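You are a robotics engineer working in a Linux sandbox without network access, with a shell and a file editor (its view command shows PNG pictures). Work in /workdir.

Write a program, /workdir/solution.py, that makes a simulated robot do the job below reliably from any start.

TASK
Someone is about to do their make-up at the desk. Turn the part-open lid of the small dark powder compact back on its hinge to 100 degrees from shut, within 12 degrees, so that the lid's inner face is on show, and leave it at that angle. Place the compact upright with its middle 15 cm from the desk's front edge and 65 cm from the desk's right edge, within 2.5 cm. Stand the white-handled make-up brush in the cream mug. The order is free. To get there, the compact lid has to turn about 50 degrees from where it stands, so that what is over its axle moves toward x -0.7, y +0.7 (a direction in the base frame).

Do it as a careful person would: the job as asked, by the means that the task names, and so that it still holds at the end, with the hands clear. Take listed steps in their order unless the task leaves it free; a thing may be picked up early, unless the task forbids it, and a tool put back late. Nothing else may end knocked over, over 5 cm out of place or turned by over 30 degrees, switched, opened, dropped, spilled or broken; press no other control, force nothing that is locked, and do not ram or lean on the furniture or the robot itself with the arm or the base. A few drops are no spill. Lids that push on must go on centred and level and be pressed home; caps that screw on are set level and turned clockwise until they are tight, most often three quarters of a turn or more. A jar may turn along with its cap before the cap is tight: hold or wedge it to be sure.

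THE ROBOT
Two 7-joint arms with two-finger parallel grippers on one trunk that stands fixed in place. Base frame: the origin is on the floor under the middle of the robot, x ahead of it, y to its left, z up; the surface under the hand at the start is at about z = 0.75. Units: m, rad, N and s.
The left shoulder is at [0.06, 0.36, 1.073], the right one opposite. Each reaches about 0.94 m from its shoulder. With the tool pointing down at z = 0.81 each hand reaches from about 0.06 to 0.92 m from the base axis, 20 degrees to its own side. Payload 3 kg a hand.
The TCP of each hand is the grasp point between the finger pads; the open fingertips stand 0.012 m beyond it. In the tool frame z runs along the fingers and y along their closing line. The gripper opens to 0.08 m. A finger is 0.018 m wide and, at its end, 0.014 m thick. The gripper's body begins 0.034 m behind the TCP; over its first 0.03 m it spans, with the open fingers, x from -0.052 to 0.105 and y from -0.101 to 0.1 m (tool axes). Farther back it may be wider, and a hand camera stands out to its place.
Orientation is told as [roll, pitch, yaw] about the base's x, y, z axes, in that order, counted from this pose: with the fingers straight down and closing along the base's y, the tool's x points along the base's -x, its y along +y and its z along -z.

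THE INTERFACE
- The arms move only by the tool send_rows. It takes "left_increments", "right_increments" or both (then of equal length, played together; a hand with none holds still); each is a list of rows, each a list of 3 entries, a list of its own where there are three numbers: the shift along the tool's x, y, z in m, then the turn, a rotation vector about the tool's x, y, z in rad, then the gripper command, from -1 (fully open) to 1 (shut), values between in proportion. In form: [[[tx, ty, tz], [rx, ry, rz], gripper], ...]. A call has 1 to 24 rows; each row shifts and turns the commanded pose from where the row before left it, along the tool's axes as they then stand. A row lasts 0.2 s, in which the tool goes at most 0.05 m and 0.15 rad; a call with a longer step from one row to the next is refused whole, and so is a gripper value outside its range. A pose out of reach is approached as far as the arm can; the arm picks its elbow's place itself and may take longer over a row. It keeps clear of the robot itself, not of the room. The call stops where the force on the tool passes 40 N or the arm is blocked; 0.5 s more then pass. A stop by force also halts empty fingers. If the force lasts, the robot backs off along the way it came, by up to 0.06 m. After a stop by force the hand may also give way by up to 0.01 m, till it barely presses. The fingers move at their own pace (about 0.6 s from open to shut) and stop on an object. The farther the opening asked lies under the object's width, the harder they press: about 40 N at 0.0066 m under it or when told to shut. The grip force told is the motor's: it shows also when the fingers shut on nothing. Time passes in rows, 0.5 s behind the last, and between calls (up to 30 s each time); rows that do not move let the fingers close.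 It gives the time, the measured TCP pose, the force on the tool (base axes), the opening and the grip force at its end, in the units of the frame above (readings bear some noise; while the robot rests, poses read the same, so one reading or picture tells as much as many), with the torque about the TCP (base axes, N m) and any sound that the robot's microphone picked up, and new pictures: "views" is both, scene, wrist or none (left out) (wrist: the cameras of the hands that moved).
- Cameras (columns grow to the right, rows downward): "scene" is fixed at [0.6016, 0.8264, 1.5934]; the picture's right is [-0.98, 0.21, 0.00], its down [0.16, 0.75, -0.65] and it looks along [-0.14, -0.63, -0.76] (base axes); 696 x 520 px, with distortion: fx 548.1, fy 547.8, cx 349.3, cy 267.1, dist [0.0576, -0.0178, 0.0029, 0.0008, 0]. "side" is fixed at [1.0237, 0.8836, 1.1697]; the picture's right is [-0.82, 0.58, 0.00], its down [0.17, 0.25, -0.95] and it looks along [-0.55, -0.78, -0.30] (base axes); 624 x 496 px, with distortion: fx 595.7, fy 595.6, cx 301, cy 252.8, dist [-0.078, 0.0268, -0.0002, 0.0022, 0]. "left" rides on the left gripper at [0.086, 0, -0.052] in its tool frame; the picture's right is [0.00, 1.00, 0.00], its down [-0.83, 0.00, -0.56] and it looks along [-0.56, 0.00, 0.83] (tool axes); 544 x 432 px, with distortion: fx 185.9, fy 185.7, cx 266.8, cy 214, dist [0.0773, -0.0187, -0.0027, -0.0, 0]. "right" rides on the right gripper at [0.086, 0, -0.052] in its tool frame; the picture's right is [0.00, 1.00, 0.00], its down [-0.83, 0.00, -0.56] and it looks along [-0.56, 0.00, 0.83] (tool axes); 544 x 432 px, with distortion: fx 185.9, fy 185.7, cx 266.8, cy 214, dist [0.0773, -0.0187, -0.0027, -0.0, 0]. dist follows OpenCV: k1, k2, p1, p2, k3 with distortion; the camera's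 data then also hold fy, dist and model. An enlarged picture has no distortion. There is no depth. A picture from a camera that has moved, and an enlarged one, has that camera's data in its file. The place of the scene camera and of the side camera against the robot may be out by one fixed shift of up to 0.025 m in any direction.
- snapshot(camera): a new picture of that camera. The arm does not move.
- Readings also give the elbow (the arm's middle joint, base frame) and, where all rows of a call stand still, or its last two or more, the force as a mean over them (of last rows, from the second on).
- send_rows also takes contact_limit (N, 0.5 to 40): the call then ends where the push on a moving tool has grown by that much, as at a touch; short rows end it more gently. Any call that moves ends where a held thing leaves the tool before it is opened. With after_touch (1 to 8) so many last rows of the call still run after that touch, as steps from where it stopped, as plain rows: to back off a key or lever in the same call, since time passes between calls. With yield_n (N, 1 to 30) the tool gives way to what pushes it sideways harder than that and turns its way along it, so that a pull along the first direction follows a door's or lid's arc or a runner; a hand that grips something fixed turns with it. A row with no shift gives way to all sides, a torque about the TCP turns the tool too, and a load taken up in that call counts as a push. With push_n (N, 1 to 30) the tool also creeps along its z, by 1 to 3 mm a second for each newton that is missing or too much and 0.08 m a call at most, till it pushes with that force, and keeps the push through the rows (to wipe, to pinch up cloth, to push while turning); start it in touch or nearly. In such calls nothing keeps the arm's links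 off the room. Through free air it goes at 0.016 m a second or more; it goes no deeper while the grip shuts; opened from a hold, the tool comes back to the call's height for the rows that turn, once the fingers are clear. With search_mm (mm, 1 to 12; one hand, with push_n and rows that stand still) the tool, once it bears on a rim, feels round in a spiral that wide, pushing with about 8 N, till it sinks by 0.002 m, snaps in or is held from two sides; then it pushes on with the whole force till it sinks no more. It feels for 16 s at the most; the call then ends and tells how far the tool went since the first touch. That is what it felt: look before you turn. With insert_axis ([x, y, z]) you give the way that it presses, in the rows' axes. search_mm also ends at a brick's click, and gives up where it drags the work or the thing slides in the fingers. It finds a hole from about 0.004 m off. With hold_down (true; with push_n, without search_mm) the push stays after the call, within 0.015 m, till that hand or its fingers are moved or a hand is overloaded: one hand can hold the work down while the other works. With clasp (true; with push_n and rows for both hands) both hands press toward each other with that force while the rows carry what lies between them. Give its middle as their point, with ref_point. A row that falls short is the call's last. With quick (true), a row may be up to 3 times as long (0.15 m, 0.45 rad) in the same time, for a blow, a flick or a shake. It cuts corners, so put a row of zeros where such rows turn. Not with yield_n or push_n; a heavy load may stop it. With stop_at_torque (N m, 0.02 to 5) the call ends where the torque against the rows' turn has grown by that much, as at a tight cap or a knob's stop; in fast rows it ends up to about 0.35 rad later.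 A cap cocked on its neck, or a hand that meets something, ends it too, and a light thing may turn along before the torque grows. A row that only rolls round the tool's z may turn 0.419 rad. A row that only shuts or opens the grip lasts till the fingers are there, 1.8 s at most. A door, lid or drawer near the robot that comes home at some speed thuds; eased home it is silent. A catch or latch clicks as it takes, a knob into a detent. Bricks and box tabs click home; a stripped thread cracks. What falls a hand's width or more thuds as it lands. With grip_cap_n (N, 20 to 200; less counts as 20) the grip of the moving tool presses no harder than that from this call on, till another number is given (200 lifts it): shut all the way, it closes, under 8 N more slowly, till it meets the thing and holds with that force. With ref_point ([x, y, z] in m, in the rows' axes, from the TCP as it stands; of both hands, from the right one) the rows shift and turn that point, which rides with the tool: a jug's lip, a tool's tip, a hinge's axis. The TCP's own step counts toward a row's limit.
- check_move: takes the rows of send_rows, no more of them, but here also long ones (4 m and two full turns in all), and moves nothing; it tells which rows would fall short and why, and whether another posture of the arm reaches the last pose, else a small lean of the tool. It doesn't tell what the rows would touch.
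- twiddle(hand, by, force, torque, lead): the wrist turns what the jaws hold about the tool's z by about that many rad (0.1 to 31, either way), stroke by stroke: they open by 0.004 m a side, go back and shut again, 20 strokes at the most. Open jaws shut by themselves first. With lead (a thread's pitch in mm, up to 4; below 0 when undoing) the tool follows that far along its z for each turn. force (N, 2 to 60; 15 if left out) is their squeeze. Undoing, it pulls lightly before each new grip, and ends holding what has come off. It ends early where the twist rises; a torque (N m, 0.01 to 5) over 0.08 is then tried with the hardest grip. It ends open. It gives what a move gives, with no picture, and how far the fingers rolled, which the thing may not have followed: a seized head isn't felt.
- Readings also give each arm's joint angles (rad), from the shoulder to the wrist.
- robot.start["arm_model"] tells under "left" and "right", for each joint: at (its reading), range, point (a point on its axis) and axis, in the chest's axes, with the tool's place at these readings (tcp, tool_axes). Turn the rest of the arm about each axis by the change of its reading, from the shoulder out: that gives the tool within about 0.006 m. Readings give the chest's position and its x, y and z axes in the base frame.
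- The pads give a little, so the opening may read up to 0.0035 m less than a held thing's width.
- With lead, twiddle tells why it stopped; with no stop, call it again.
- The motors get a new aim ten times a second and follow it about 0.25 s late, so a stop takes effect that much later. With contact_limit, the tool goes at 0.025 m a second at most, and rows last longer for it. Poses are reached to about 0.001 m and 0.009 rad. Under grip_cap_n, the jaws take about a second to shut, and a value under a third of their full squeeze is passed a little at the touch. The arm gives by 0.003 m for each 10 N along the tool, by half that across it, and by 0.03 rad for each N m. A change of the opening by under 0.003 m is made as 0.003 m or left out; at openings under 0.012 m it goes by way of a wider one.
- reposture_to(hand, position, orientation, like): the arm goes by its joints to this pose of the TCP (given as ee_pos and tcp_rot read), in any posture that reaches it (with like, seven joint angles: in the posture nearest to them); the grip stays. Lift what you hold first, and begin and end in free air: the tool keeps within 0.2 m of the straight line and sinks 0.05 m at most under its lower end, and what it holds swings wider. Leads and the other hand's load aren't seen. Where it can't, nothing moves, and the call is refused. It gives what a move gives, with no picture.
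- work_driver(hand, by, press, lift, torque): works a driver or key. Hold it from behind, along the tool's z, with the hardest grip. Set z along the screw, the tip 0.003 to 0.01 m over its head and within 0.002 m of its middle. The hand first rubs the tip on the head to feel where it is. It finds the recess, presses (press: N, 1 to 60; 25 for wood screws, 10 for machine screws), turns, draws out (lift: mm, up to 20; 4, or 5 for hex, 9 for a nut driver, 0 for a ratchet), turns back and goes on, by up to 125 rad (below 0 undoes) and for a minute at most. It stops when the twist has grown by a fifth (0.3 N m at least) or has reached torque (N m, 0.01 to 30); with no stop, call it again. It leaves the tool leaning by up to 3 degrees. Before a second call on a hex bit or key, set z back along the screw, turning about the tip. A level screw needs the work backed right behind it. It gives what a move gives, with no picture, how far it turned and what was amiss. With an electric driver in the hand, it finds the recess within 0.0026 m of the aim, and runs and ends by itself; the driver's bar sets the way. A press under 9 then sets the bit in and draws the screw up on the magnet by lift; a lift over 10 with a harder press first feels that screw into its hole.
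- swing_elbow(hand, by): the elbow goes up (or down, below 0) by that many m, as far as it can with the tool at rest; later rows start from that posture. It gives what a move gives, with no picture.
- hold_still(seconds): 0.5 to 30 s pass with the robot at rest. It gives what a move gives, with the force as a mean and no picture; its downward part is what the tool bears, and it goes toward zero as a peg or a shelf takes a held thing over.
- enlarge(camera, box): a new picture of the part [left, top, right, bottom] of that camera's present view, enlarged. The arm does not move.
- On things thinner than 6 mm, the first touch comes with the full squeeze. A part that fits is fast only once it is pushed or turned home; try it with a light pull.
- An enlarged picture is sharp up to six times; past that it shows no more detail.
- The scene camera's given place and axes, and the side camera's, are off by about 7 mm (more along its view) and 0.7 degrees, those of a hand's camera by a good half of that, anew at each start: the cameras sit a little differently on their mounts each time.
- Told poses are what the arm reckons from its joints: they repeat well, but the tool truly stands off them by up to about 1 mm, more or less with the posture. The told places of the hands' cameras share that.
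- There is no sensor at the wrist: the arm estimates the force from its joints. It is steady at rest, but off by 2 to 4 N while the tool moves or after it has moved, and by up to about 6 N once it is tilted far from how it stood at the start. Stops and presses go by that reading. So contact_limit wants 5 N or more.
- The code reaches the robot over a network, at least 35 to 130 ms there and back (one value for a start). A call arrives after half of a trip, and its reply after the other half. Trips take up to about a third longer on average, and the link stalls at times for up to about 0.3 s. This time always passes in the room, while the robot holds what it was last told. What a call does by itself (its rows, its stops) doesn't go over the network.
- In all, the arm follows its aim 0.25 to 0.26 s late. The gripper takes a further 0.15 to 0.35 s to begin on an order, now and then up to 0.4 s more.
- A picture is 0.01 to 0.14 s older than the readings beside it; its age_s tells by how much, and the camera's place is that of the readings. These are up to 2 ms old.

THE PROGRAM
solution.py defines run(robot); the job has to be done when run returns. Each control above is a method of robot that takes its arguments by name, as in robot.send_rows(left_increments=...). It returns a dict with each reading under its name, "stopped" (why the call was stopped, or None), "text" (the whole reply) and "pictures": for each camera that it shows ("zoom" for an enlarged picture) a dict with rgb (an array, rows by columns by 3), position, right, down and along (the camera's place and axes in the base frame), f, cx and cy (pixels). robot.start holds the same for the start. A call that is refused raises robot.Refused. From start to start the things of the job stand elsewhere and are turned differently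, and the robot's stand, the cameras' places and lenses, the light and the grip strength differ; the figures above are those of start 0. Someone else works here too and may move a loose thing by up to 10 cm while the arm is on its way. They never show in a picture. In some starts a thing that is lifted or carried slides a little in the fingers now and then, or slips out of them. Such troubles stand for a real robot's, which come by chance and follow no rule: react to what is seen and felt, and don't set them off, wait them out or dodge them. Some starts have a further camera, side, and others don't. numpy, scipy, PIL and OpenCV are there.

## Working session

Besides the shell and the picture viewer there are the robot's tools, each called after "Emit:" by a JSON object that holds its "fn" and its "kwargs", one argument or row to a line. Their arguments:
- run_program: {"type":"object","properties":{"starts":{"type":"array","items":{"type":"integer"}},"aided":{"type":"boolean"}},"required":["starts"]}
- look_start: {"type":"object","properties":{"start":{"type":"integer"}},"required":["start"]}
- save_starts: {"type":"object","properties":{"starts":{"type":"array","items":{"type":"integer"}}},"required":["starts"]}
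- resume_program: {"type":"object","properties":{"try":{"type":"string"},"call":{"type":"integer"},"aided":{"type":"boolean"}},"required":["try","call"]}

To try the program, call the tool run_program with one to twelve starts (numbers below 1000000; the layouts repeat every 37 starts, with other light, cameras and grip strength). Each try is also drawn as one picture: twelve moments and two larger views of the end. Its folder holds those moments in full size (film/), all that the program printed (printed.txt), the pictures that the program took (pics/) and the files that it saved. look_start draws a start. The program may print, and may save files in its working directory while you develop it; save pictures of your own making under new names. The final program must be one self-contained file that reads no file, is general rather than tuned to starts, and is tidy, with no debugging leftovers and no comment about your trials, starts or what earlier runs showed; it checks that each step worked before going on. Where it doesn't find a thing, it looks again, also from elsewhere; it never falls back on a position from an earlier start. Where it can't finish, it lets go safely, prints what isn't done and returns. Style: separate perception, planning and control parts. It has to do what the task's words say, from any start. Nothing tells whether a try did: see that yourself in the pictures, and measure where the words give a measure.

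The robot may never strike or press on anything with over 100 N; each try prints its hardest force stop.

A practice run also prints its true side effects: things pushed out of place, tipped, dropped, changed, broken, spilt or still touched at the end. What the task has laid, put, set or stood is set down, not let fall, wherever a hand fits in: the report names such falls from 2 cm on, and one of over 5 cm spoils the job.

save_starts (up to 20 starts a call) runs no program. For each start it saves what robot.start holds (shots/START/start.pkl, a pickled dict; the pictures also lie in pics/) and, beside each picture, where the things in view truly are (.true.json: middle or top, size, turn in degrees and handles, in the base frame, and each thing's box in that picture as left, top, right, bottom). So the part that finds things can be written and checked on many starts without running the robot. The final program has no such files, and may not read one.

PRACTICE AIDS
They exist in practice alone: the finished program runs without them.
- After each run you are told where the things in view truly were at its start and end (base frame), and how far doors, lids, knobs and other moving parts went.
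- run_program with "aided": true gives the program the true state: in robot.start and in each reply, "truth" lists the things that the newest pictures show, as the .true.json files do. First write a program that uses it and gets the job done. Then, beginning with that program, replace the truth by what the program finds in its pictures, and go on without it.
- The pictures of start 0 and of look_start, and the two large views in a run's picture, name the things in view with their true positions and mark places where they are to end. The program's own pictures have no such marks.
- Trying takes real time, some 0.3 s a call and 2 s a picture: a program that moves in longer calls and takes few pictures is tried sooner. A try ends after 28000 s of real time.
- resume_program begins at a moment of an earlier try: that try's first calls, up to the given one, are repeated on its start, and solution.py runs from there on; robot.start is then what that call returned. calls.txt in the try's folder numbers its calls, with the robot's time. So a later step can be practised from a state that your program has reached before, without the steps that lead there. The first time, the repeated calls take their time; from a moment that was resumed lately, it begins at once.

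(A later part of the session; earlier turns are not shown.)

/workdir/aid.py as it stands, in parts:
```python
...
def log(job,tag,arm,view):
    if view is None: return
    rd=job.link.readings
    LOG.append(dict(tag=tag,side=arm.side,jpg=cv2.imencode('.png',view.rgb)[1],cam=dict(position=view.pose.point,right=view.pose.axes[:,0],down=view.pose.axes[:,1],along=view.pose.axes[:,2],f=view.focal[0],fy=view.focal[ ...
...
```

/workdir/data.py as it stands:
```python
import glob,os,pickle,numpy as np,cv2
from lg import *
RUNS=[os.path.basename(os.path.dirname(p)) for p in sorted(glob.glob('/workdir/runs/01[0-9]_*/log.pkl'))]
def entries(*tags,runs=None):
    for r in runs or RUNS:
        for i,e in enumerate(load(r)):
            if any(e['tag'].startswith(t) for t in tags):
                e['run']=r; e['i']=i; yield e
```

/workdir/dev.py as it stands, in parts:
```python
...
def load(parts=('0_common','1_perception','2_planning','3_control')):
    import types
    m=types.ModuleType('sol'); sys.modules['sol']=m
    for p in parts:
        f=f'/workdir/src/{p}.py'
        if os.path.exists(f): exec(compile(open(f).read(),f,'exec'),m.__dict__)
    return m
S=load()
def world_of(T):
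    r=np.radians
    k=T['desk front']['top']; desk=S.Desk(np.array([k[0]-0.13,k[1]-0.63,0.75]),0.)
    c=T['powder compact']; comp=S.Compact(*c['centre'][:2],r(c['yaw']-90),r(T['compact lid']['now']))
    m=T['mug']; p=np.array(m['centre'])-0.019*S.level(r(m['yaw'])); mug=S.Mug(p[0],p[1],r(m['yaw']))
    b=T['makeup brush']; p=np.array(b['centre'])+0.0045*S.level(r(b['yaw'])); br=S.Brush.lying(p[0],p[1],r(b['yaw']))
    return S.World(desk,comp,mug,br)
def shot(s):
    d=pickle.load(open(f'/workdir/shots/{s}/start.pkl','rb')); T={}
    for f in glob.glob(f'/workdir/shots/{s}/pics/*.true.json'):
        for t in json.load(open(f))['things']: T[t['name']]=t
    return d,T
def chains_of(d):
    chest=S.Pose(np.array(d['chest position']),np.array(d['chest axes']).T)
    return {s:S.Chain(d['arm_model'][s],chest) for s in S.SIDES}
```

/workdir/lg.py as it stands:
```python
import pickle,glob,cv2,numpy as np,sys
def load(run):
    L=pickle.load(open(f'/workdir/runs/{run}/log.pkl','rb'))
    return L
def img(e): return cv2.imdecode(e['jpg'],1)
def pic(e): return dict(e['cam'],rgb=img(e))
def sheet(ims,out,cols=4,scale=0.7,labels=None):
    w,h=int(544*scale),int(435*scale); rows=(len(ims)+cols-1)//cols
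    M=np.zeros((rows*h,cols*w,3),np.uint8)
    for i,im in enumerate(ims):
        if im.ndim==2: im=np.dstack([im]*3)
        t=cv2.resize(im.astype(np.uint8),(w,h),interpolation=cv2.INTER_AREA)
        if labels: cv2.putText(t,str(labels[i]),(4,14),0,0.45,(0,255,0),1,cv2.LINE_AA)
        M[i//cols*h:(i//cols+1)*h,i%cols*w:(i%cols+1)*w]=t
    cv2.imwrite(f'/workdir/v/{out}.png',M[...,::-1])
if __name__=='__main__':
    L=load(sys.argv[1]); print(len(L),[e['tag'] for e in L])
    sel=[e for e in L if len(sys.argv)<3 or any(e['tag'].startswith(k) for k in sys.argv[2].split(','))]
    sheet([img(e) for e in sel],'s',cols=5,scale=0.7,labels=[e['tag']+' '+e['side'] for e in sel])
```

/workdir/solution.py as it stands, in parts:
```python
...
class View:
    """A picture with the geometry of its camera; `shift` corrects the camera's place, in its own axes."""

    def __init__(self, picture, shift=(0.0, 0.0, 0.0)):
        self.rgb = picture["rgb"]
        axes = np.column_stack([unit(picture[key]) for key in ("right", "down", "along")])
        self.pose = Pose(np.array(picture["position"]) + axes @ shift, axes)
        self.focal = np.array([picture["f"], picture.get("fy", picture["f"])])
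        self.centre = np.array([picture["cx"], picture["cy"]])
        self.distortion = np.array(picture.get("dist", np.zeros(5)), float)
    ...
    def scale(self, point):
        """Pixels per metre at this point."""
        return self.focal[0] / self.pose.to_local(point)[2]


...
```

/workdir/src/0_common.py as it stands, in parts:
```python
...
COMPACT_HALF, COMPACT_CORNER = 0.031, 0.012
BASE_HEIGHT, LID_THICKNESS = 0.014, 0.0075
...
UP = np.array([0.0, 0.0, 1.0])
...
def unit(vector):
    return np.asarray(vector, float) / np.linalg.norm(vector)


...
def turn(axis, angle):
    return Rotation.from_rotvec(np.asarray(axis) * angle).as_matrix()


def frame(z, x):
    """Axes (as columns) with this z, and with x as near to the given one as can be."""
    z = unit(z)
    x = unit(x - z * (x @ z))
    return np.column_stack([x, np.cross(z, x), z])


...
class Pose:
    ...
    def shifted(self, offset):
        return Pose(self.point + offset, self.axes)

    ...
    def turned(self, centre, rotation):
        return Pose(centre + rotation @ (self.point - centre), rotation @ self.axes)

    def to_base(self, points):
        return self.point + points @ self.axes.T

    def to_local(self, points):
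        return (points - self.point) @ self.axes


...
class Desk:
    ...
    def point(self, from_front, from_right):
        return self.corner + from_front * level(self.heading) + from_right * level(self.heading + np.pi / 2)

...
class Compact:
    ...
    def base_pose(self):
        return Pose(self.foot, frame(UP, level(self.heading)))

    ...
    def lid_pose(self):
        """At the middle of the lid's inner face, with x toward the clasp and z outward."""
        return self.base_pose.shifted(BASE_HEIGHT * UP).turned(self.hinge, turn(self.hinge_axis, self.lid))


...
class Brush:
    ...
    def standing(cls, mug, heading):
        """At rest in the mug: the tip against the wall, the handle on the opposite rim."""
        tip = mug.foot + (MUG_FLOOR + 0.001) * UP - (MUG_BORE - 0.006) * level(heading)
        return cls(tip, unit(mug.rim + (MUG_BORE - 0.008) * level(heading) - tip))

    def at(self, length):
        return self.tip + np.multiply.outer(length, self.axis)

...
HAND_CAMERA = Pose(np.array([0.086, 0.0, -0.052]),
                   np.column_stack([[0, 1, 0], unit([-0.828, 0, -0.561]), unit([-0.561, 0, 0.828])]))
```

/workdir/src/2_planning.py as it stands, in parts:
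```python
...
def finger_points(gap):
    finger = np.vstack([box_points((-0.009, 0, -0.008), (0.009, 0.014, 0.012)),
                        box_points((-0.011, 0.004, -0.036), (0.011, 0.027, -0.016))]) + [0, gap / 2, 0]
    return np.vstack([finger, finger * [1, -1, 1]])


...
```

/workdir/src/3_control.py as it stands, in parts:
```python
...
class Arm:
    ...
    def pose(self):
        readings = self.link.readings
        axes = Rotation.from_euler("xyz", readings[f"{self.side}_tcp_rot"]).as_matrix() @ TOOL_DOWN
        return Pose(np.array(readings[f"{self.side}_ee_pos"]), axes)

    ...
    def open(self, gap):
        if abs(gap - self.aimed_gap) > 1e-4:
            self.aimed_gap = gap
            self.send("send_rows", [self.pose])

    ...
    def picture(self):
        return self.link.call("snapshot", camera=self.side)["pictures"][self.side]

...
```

View /workdir/v/s.png

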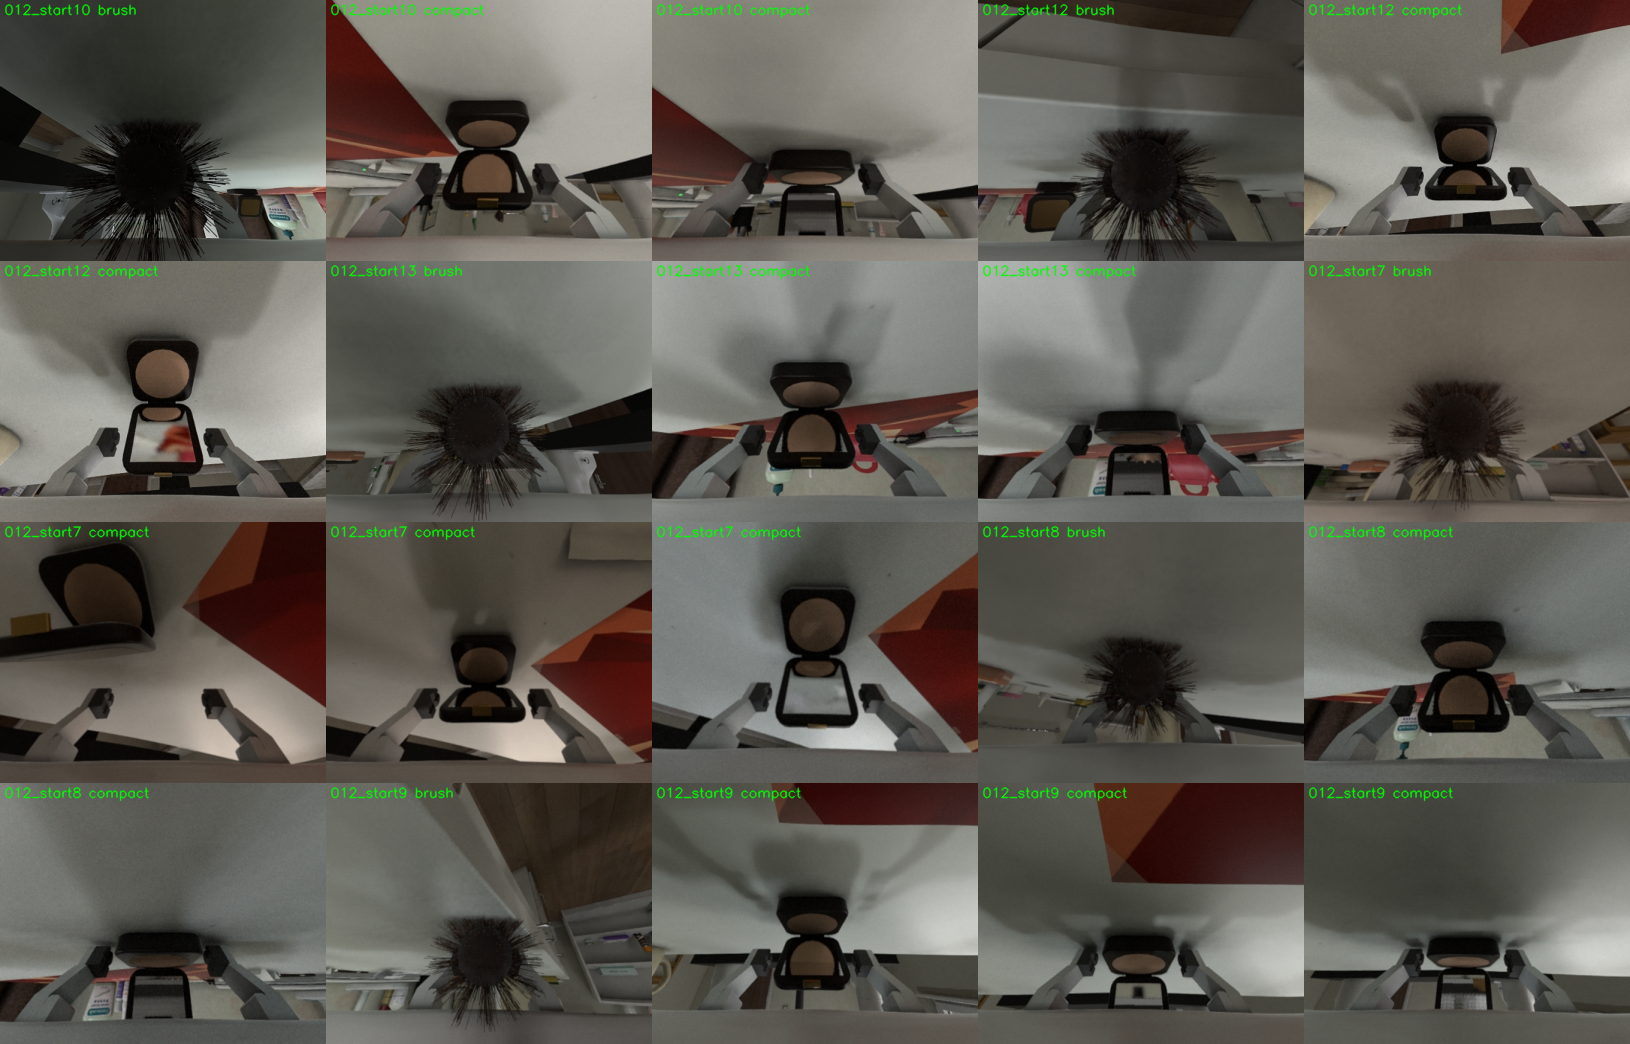

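View /workdir/v/t.png

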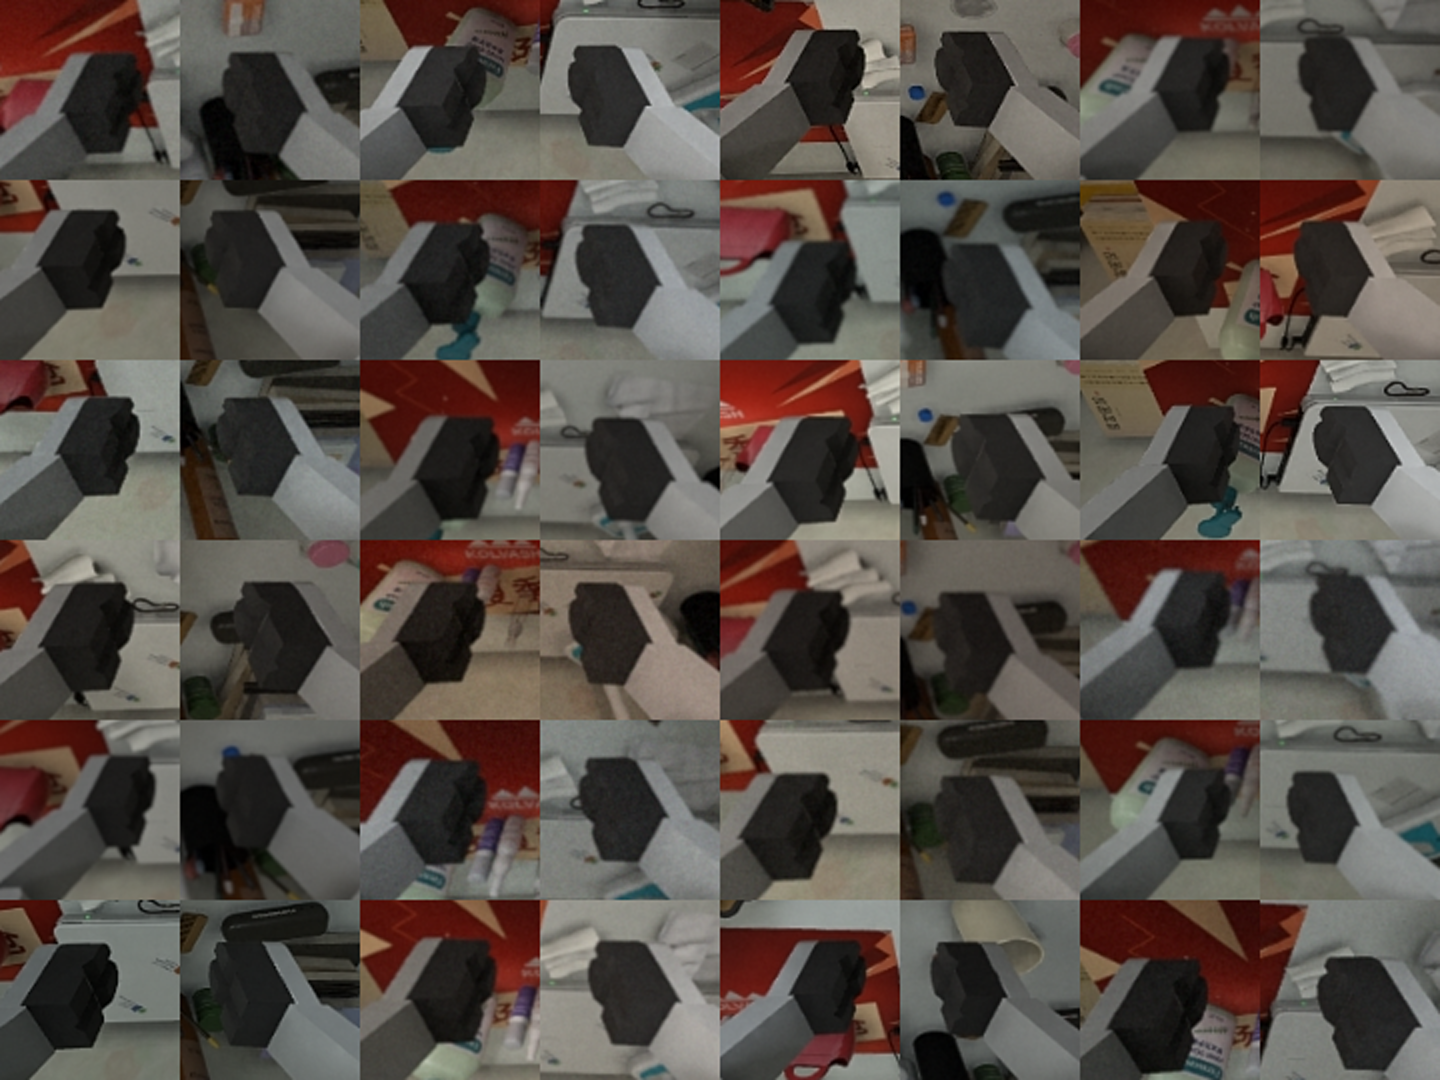

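```bash
cd /workdir && cat > src/1_perception.py <<'EOF'
# ======================================================================================
# Perception
# ======================================================================================

class View:
    """A picture with the geometry of its camera; `shift` corrects the camera's place, in its own axes."""

    def __init__(self, picture, shift=(0.0, 0.0, 0.0), blockers=()):
        self.rgb = picture["rgb"]
        axes = np.column_stack([unit(picture[key]) for key in ("right", "down", "along")])
        self.pose = Pose(np.array(picture["position"]) + axes @ shift, axes)
        self.focal = np.array([picture["f"], picture.get("fy", picture["f"])])
        self.centre = np.array([picture["cx"], picture["cy"]])
        self.distortion = np.array(picture.get("dist", np.zeros(5)), float)
        self.size = np.array(self.rgb.shape[1::-1])
        self.free = np.ones(self.rgb.shape[:2], np.float32)
        for points in blockers:
            points = points[self.pose.to_local(points)[:, 2] > 0.01]
            if len(points) > 2:
                cv2.fillConvexPoly(self.free, cv2.convexHull(self.project(points).astype(np.int32)), 0.0)
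        self.layers = {}

    def project(self, points):
        local = self.pose.to_local(points)
        x, y = np.moveaxis(local[..., :2] / np.maximum(local[..., 2:], 1e-3), -1, 0)
        k1, k2, p1, p2, _ = self.distortion
        r2 = np.minimum(x * x + y * y, 3.2)
        radial = 1 + k1 * r2 + k2 * r2 * r2 + np.clip(2 * (p1 * y + p2 * x), -0.1, 0.1)
        return np.stack([x * radial + p2 * r2, y * radial + p1 * r2], -1) * self.focal + self.centre

    def scale(self, point):
        """Pixels per metre at this point."""
        return self.focal[0] / max(self.pose.to_local(point)[2], 0.02)

    def layer(self, name, blur):
        """Brightness and hue on a log scale, where contrasts depend on neither the light nor the colour cast."""
        key = name, round(blur, 1)
        if key not in self.layers:
            logs = np.log(cv2.GaussianBlur(self.rgb.astype(np.float32), (0, 0), 0.7) + 12)
            self.layers[key] = cv2.GaussianBlur(logs @ np.float32(LAYERS[name]), (0, 0), max(key[1], 0.3))
        return self.layers[key]

    def read(self, name, pixels, blur=0.0):
        return sample(self.layer(name, blur), pixels, cv2.BORDER_REPLICATE)

    def sees(self, pixels):
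        return sample(self.free, pixels, cv2.BORDER_CONSTANT) > 0.99


LAYERS = {"light": (0.3, 0.5, 0.2), "red": (1.0, 0.0, 0.0), "yellow": (0.5, 0.5, -1.0), "ruddy": (1.0, -1.0, 0.0)}


def sample(image, pixels, border):
    grid = np.atleast_2d(pixels).astype(np.float32)
    grid = grid.reshape(-1, *grid.shape[-2:])
    return cv2.remap(image, grid, None, cv2.INTER_LINEAR, borderMode=border).reshape(pixels.shape[:-1])


# ---- fitting the outline of a shape to a picture -------------------------------------

@dataclass(frozen=True)
class Part:
    """How a convex part of a thing stands out: by `contrast` (inside less outside) in a layer of the picture."""
    layer: str
    contrast: float
    hidden_by: tuple = ()   # the numbers of the parts behind or within which its outline is lost


@dataclass(frozen=True)
class Shape:
    parts: tuple
    solids: callable        # parameters -> the corner points of each part
    spread: tuple           # how far each parameter may be expected to be off


@dataclass(frozen=True)
class Fit:
    values: np.ndarray
    support: float          # share of the outline in view that the picture bears out
    in_view: float          # share of the outline that is in view


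class Outline:
    """Points on the visible outline of a shape, tied to its corners so that they move with the parameters."""

    def __init__(self, view, shape, values, spacing):
        self.view, self.shape = view, shape
        solids = shape.solids(values)
        self.scale = view.scale(np.vstack(solids).mean(0))
        corners = [view.project(solid).astype(np.float32) for solid in solids]
        hulls = [cv2.convexHull(pixels, returnPoints=False)[:, 0] for pixels in corners]
        rims = [pixels[np.append(hull, hull[0])] for pixels, hull in zip(corners, hulls)]
        first, columns = 0, []
        for number, (part, hull, rim) in enumerate(zip(shape.parts, hulls, rims)):
            sides = np.diff(rim, axis=0)
            ends = np.append(0, np.cumsum(np.linalg.norm(sides, axis=1)))
            count = int(np.clip(ends[-1] / (spacing * self.scale), 4, 200))
            side, share = np.divmod(np.interp((np.arange(count) + 0.5) / count * ends[-1], ends, np.arange(len(ends))), 1)
            side = side.astype(int) % len(sides)
            normals = sides[side] @ [[0, -1], [1, 0]] / (np.diff(ends)[side, None] + 1e-9)
            pixels = rim[side] + share[:, None] * sides[side]
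            keep = np.ones(count, bool)
            for other in part.hidden_by:
                keep &= depth_in(rims[other], pixels) < -0.001 * self.scale
            columns.append([column[keep] for column in (first + hull[side], first + np.roll(hull, -1)[side], share,
                                                        normals, np.full(count, number))])
            first += len(solids[number])
        self.starts, self.ends, self.shares, self.normals, self.numbers = map(np.concatenate, zip(*columns))

    def points(self, values):
        corners = np.vstack(self.shape.solids(values))
        return corners[self.starts] + self.shares[:, None] * (corners[self.ends] - corners[self.starts])

    def levels(self, pixels, blur):
        """The picture at pixels (one column for each point), in units of that point's expected contrast."""
        levels = np.zeros(pixels.shape[:-1])
        for number, part in enumerate(self.shape.parts):
            own = self.numbers == number
            if own.any():
                levels[..., own] = self.view.read(part.layer, pixels[..., own, :], blur) / part.contrast
        return levels

    def match(self, points, width):
        """How well the contrast across the outline agrees with the shape, for any number of placings at once."""
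        pixels, across = self.view.project(points), max(width * self.scale, 1.0) * self.normals
        blur = width * self.scale / 2
        contrast = np.clip(self.levels(pixels - across, blur) - self.levels(pixels + across, blur), -1, 1)
        return np.where(self.view.sees(pixels), contrast, 0.2).mean(-1)

    def edges(self, values, reach):
        """For each point the nearest clear edge across the outline, whether there is one, and whether it is in view."""
        pixels, step = self.view.project(self.points(values)), max(0.5, 0.00025 * self.scale)
        count = int(max(reach * self.scale / step, 4))
        offsets = step * np.arange(-count - 3, count + 4)
        levels = self.levels(pixels + offsets[:, None, None] * self.normals, step)
        drops, offsets = levels[:-6] - levels[6:], offsets[3:-3]
        liking = drops / np.sqrt(np.abs(drops) + 0.5) * (1 - 0.5 * (offsets / offsets[-1]) ** 2)[:, None]
        best, own = np.clip(liking.argmax(0), 1, len(offsets) - 2), np.arange(len(pixels))
        before, peak, after = (drops[best + k, own] for k in (-1, 0, 1))
        fine = np.clip(0.5 * (after - before) / np.maximum(2 * peak - before - after, 1e-6), -2, 2)
        seen = self.view.sees(pixels)
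        return pixels + (offsets[best] + step * fine)[:, None] * self.normals, seen & (peak > 0.3) & (abs(fine) < 2), seen

    def misses(self, values, targets):
        return ((self.view.project(self.points(values)) - targets) * self.normals).sum(1) / self.scale


def depth_in(rim, pixels):
    """How far pixels lie within a convex polygon; below 0 outside it."""
    sides = np.diff(rim, axis=0)
    normals = sides @ [[0, -1], [1, 0]] / (np.linalg.norm(sides, axis=1, keepdims=True) + 1e-9)
    return ((rim[:-1] - pixels[:, None]) * normals).sum(-1).min(1)


def refine(views, shape, values, reaches=(0.004, 0.003, 0.002, 0.0015)):
    """Moves a shape until its outline lies on the edges in the pictures."""
    values, spread = np.array(values, float), np.array(shape.spread)
    for reach in reaches:
        outlines = [Outline(view, shape, values, 0.002) for view in views]
        targets, found, seen = zip(*[outline.edges(values, reach) for outline in outlines])
        found, seen, start = np.concatenate(found), np.concatenate(seen), values

        def misses(trial):
            return np.concatenate([outline.misses(trial, target) for outline, target in zip(outlines, targets)])[found]

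        values = least_squares(lambda trial: np.append(misses(trial) / (reach / 4), (trial - start) / spread), start,
                               x_scale=spread, loss="cauchy", max_nfev=8).x
    near = abs(misses(values)) < max(0.001, 1 / min(outline.scale for outline in outlines))
    return Fit(values, near.sum() / max(seen.sum(), 1), seen.mean() if len(seen) else 0.0)


def search(view, shape, starts, radius, width=0.003, count=4):
    """Tries each start (x and y first) at all places within the radius, and refines the best few."""
    ticks = np.arange(-radius, radius + 1e-6, width)
    shifts = np.array([(x, y, 0.0) for x, y in product(ticks, ticks) if np.hypot(x, y) <= radius + width])
    trials = []
    for start in starts:
        outline = Outline(view, shape, start, 0.005)
        if len(outline.numbers):
            matches = outline.match(outline.points(start) + shifts[:, None], width)
            trials.append((matches.max(), np.concatenate([start[:2] + shifts[matches.argmax(), :2], start[2:]])))
    fits = [refine([view], shape, values) for _, values in sorted(trials, key=lambda trial: -trial[0])[:count]]
    return max(fits, key=lambda fit: fit.support * np.sqrt(fit.in_view), default=Fit(starts[0], 0.0, 0.0))
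EOF
python3 - <<'EOF'
import cv2,numpy as np,pickle
from dev import *
# mean ortho of finger on plane x=0.009
acc=[]
ys=np.arange(0.03,0.066,0.0001); zs=np.arange(-0.022,0.02,0.0001)
for s in range(0,3):
    d,T=shot(s)
    for side in S.SIDES:
        v=S.View(d['pictures'][side])
        from scipy.spatial.transform import Rotation as R
        P=S.Pose(np.array(d[side+'_ee_pos']),R.from_euler('xyz',d[side+'_tcp_rot']).as_matrix()@S.TOOL_DOWN)
        G=np.stack([np.full((len(zs),len(ys)),0.009),*np.meshgrid(ys,zs[::-1])],-1)
        acc.append(np.exp(v.read('light',v.project(P.to_base(G))))-12)
        print(P.to_local(v.pose.point).round(4),d[side+'_finger_gap'])
cv2.imwrite('v/t.png',np.clip(np.hstack(acc[:4])*1.6,0,255).astype(np.uint8))
EOF
```

```text
[ 0.0867 -0.0002 -0.0512] 0.0799
[ 0.0863  0.0001 -0.0522] 0.0799
[ 0.0861 -0.0004 -0.0508] 0.0799
[ 0.0865  0.0001 -0.0527] 0.0799
[ 0.0863 -0.0003 -0.0514] 0.08
[ 0.0861  0.0002 -0.0523] 0.08
```

View /workdir/v/t.png

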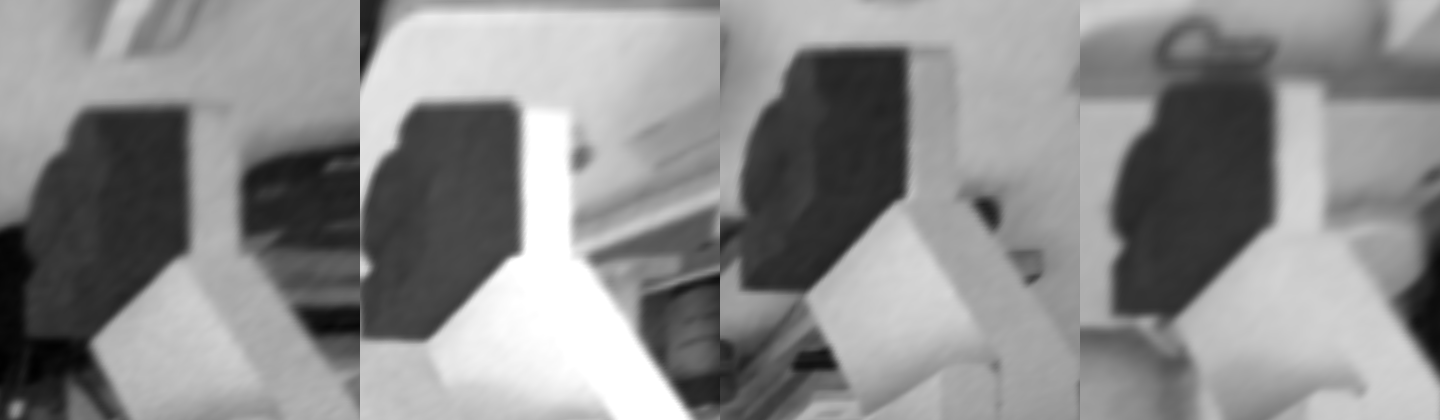

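```bash
cd /workdir && cat >> src/1_perception.py <<'EOF'


# ---- the camera on its mount ---------------------------------------------------------

# The dark pad of a fully open finger as the hand camera sees it, in the tool frame.
PAD_CORNERS = np.array([[0.009, y, z] for y, z in ((0.0385, 0.0120), (0.0495, 0.0120), (0.0495, -0.0030),
                                                   (0.0400, -0.0118), (0.0335, -0.0118), (0.0335, 0.0035))])


def find_camera_shift(picture, tool):
    """How far the hand camera sits off its given place, judged by the open fingers; None if they aren't made out."""
    view = View(picture)
    pads = [tool.to_base(PAD_CORNERS * [1, sign, 1]) for sign in (1, -1)]
    shape = Shape((Part("red", -0.5),) * 2, lambda values: [pad + values for pad in pads], (0.01,) * 3)
    fit = search(view, shape, [height * UP for height in np.arange(-0.009, 0.01, 0.003)], 0.01, 0.0015, 2)
    return -fit.values @ view.pose.axes, fit
EOF
cat > tcal.py <<'EOF'
from dev import *
from data import *
from scipy.spatial.transform import Rotation as R
def tool(d,side): return S.Pose(np.array(d[side+'_ee_pos']),R.from_euler('xyz',d[side+'_tcp_rot']).as_matrix()@S.TOOL_DOWN)
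if __name__=='__main__':
    A={};t=time.time()
    for s in range(40):
        d,T=shot(s)
        for side in S.SIDES:
            sh,f=S.find_camera_shift(d['pictures'][side],tool(d,side)); A[s,side]=np.append(sh*1000,f.support)
    B=np.array(list(A.values())); print(time.time()-t,B.mean(0).round(2),B.std(0).round(2),B.min(0).round(2),B.max(0).round(2))
    print('tool',(S.HAND_CAMERA.axes@B.mean(0)[:3]).round(2))
    D=[]
    for e in entries('survey'):
        s=int(e['run'].split('start')[1])
        sh,f=S.find_camera_shift(pic(e),tool(e['rd'],e['side'])); D.append(np.append(sh*1000-A[s,e['side']][:3],f.support))
    D=np.array(D); print(len(D),D.mean(0).round(2),D.std(0).round(2),D.min(0).round(2),D.max(0).round(2))
EOF
python3 tcal.py
```

```text
6.99679160118103 [ 0.5  -1.29  1.14  0.88] [2.21 2.41 4.39 0.09] [ -4.43  -6.77 -10.4    0.55] [ 5.13  4.59 14.08  1.  ]
tool [0.43 0.5  1.67]
130 [ 0.   -0.02 -0.12  0.93] [0.28 0.4  0.36 0.04] [-0.89 -0.87 -1.14  0.77] [0.91 1.01 0.84 0.99]
```

```bash
cd /workdir && python3 - <<'EOF'
p='src/1_perception.py'; s=open(p).read()
s=s.replace('''((0.0385, 0.0120), (0.0495, 0.0120), (0.0495, -0.0030),
                                                   (0.0400, -0.0118), (0.0335, -0.0118), (0.0335, 0.0035))])''','''((0.0385, 0.0105), (0.0495, 0.0105), (0.0495, -0.0045),
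                                                   (0.0400, -0.0133), (0.0335, -0.0133), (0.0335, 0.0020))])''')
s=s.replace("return -fit.values @ view.pose.axes, fit","return -fit.values @ view.pose.axes if fit.support > 0.6 else None")
s+='''

# ---- the things ----------------------------------------------------------------------

def ring(radius, height, count=36):
    angles = np.arange(count) * 2 * np.pi / count
    return np.column_stack([radius * np.cos(angles), radius * np.sin(angles), np.full(count, height)])


def slab(thickness, bevel, half=COMPACT_HALF, corner=COMPACT_CORNER):
    """The corners of one half of the compact: a rounded square with eased edges."""
    rings = np.vstack([ring(corner - inset, height, 20) @ turn(UP, np.pi / 20) for inset, height in
                       ((bevel, 0), (0, bevel), (0, thickness - bevel), (bevel, thickness))])
    return rings + np.sign(rings) * [1, 1, 0] * (half - corner)


BASE_CORNERS, LID_CORNERS, POWDER_RIM = slab(BASE_HEIGHT, 0.0015), slab(LID_THICKNESS, 0.0015), ring(0.025, BASE_HEIGHT)


def compact_solids(values):
    compact = Compact(*values)
    base = compact.base_pose
    return base.to_base(BASE_CORNERS), compact.lid_pose.to_base(LID_CORNERS), base.to_base(POWDER_RIM)


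COMPACT_SHAPE = Shape((Part("red", -0.5, (1,)), Part("red", -0.5, (0,)), Part("red", 0.5, (1,))),
                      compact_solids, (0.01, 0.01, 0.2, 0.2))
'''
open(p,'w').write(s)
EOF
cat > tp.py <<'EOF'
from dev import *
from data import *
from tcal import tool
import functools
SH={}
def shift(e):
    s=int(e['run'].split('start')[1]); k=(s,e['side'])
    if k not in SH:
        f=f"/workdir/runs/{e['run']}/pics/000_{e['side']}"
        for x in load(e['run']):
            if x['tag']=='survey' and (s,x['side']) not in SH: SH[s,x['side']]=S.find_camera_shift(pic(x),tool(x['rd'],x['side']))
    return SH[k]
def view(e,others=True):
    rd=e['rd']; bl=[]
    P=tool(rd,e['side']); f=S.finger_points(rd[e['side']+'_finger_gap'])
    bl=[P.to_base(f[f[:,1]>0]),P.to_base(f[f[:,1]<0])]
    return S.View(pic(e),shift(e),bl)
def truth(e):
    T=e['truth']; w=world_of(T); b=T['makeup brush']
    if b['tilt']>30: w=S.replace(w,brush=S.Brush.standing(w.mug,np.radians(b['yaw'])))
    return w
def draw(v,shape,values,col=(0,255,0),im=None):
    im=v.rgb.copy() if im is None else im
    o=S.Outline(v,shape,values,0.002); t,f,seen=o.edges(values,0.0015)
    for p,ok,s in zip(v.project(o.points(values)),f,seen):
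        cv2.circle(im,(int(p[0]*16),int(p[1]*16)),24,col if ok else (255,0,0) if s else (0,0,255),-1,cv2.LINE_AA,4)
    return im
def stats(name,D):
    D=np.array(D); np.set_printoptions(suppress=True,linewidth=160,precision=2)
    print(f'{name:16s}',len(D),'mean',D.mean(0),'sd',D.std(0),'\n      min',D.min(0),'max',D.max(0))
EOF
cat > t1.py <<'EOF'
from tp import *
ims=[];lab=[]
for tag in ('far compact','look compact','confirm compact','last wide compact'):
    D=[];t=time.time()
    for e in entries(tag):
        v=view(e); c=truth(e).compact; tv=np.array([c.x,c.y,c.heading,c.lid])
        f=S.refine([v],S.COMPACT_SHAPE,tv); d=f.values-tv
        ax=v.pose.axes
        D.append([*(d[:2]*1000),*np.degrees(d[2:]),f.support,f.in_view])
        if len(D)%9==0 and len(D)<40: ims.append(draw(v,S.COMPACT_SHAPE,f.values)); lab.append(np.round(D[-1],1))
    stats(tag,D); print(time.time()-t)
sheet(ims[:12],'s',cols=4,scale=0.8,labels=lab)
EOF
python3 t1.py
```

```text
far compact      65 mean [-0.71  0.46 -0.25  0.34  0.92  0.97] sd [2.14 1.96 0.53 0.79 0.06 0.08] 
      min [-4.1  -4.26 -1.73 -1.73  0.7   0.64] max [3.24 5.27 1.02 3.15 1.   1.  ]
5.923412561416626
look compact     32 mean [-0.07 -0.01 -0.21  0.43  0.89  1.  ] sd [1.25 1.13 0.46 0.47 0.07 0.  ] 
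      min [-1.79 -2.24 -1.15 -0.59  0.76  1.  ] max [3.63 1.75 1.04 1.33 1.   1.  ]
2.193467855453491
confirm compact  32 mean [-0.08  0.07 -0.15  1.23  0.91  1.  ] sd [1.16 0.96 0.58 2.4  0.08 0.  ] 
      min [-1.78 -1.68 -1.34 -0.96  0.66  1.  ] max [2.89 1.64 1.54 9.64 1.   1.  ]
2.294386386871338
last wide compact 14 mean [ 0.63 -0.16 -0.23  2.98  0.71  0.95] sd [0.9  1.   0.65 3.72 0.1  0.07] 
      min [-1.06 -2.18 -1.79 -1.51  0.53  0.84] max [ 1.98  1.44  0.76 12.46  0.86  1.  ]
1.0341465473175049
```

View /workdir/v/s.png

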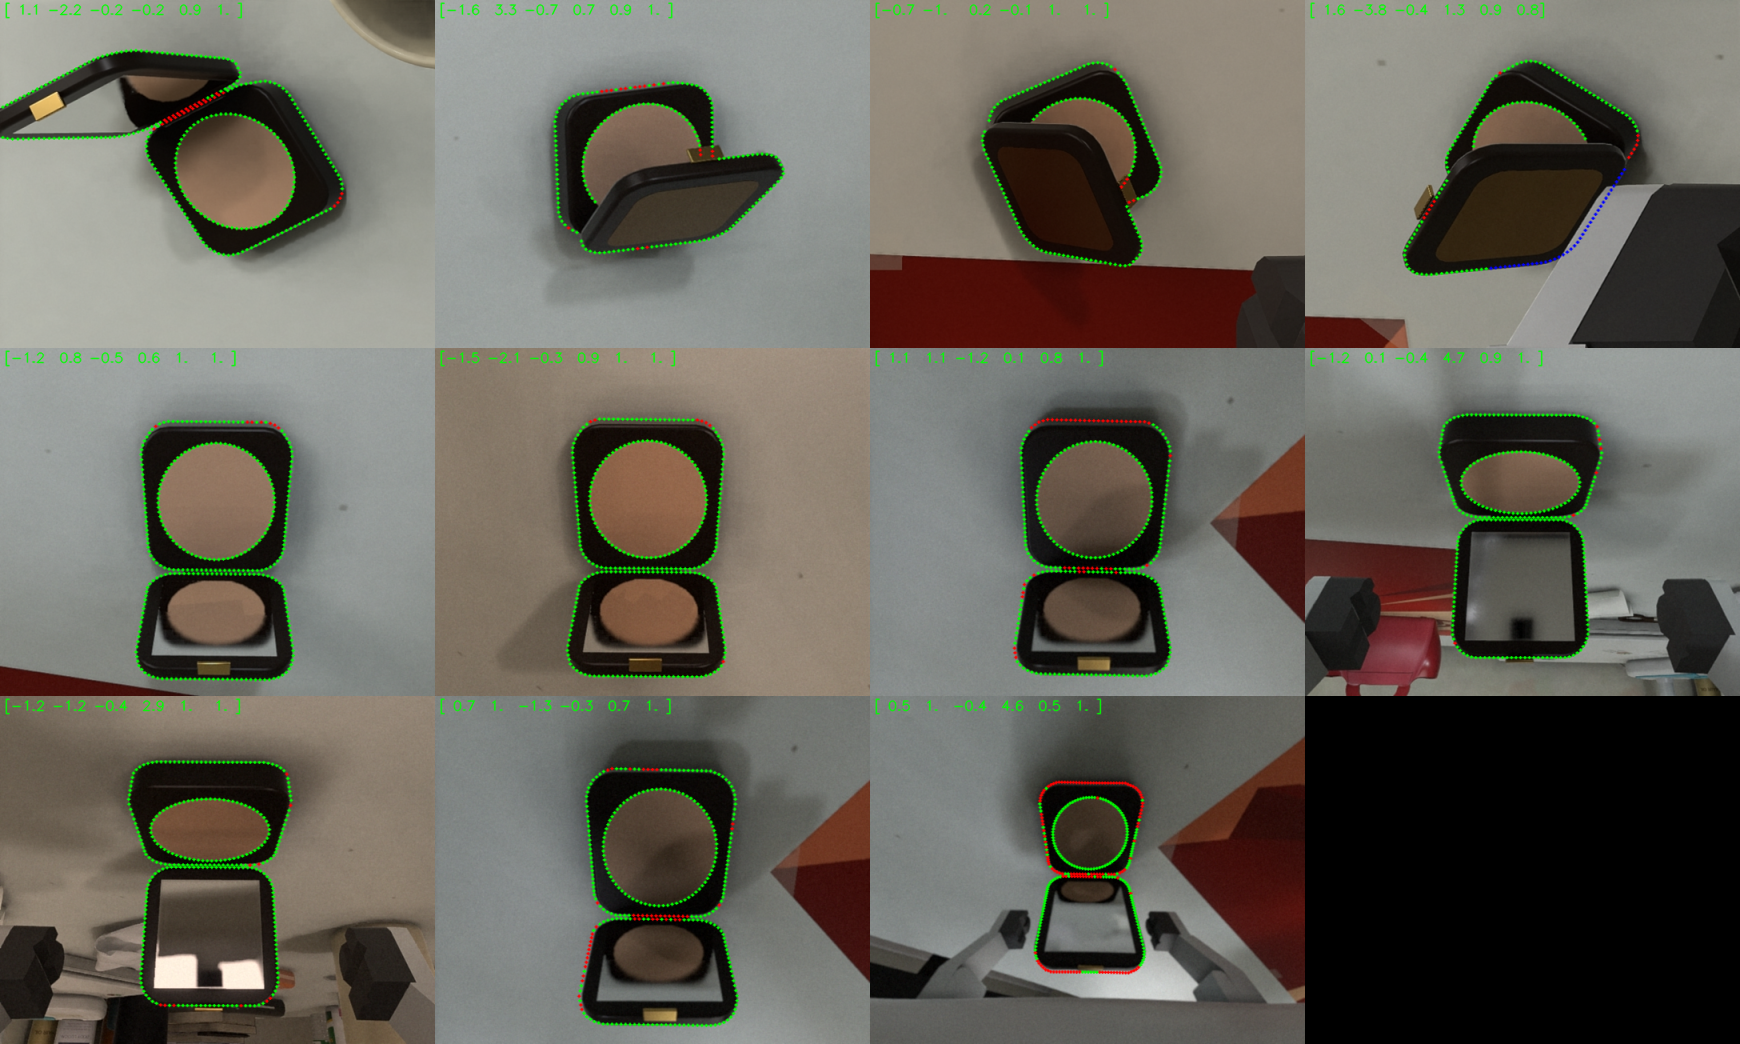

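```bash
cd /workdir && cat > t2.py <<'EOF'
from tp import *
from scipy.optimize import least_squares
# joint shape fit
E=[e for e in entries('look compact','confirm compact','far compact')][::3]
def mk(sp):
    half,corner,bev,H,T,r,hz,hx,lh,dz=sp
    B=S.slab(H,bev,half,corner); L=S.slab(T,bev,lh,corner); P=S.ring(r,hz)
    def solids(values):
        c=S.Compact(*values[:4]); base=c.base_pose.shifted(values[4]*S.UP)
        hinge=base.to_base(np.array([-hx,0,H+dz]))
        lid=base.shifted((H+dz)*S.UP).turned(hinge,S.turn(c.hinge_axis,c.lid))
        return base.to_base(B),lid.to_base(L),base.to_base(P)
    return S.Shape(S.COMPACT_SHAPE.parts,solids,(0.01,0.01,0.2,0.01,0.0005))
sp=np.array([.031,.012,.0015,.014,.0075,.025,.014,.031,.031,0])
V=[view(e) for e in E]; X=[]
for e in E:
    c=truth(e).compact; X.append(np.array([c.x,c.y,c.heading,c.lid,0]))
L0=[x[3] for x in X]
for it in range(3):
    O=[]
    for i,v in enumerate(V):
        X[i][3]=L0[i]; X[i]=S.refine([v],mk(sp),X[i],(0.003,0.002)).values; o=S.Outline(v,mk(sp),X[i],0.002); t,f,_=o.edges(X[i],0.0015)
        m=o.misses(X[i],t); J=np.array([(o.misses(X[i]+1e-5*np.eye(5)[k],t)-m)/1e-5 for k in (0,1,2)]).T[f]
        O.append((o,t,f,np.linalg.qr(J)[0]))
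    def res(p):
        sh=mk(p); r=[]
        for (o,t,f,Q),x in zip(O,X):
            o.shape=sh; m=o.misses(x,t)[f]; r.append(m-Q@(Q.T@m))
        return np.concatenate(r)*1000
    r=least_squares(res,sp,loss='cauchy',f_scale=0.3,x_scale=0.001,max_nfev=6); sp=r.x
    print((sp*1000).round(2),np.median(abs(r.fun)))
EOF
python3 t2.py
python3 - <<'EOF'
from tp import *
ims=[];lab=[]
E=[e for e in entries('far brush') if e['truth']['makeup brush']['tilt']<30][::3][:4]+list(entries('look brush'))[::5][:4]+list(entries('confirm brush'))[::5][:4]
for e in E:
    v=view(e); b=truth(e).brush; im=v.rgb.copy()
    side=S.unit(np.cross(b.axis,S.UP))
    for s,r in ((0,0.003),(0.02,0.007),(0.091,0.007),(0.127,0.0105),(0.153,0.0155),(0.173,0.02)):
        p=v.project(np.array([b.at(s)+r*side,b.at(s)-r*side])).astype(int); cv2.line(im,tuple(p[0]),tuple(p[1]),(0,255,0),1)
    ims.append(im); lab.append(e['run'])
sheet(ims,'s',cols=4,scale=0.8,labels=lab)
EOF
```

```text
[30.8  12.17  1.21 13.91  7.26 25.35 14.09 31.15 30.8   0.37] 0.12800006552908497
[30.75 12.13  1.07 13.91  7.09 25.37 14.11 31.22 30.72  0.48] 0.11323040388684438
[30.73 12.1   0.99 13.88  7.01 25.38 14.11 31.24 30.7   0.56] 0.11303605244570981
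```

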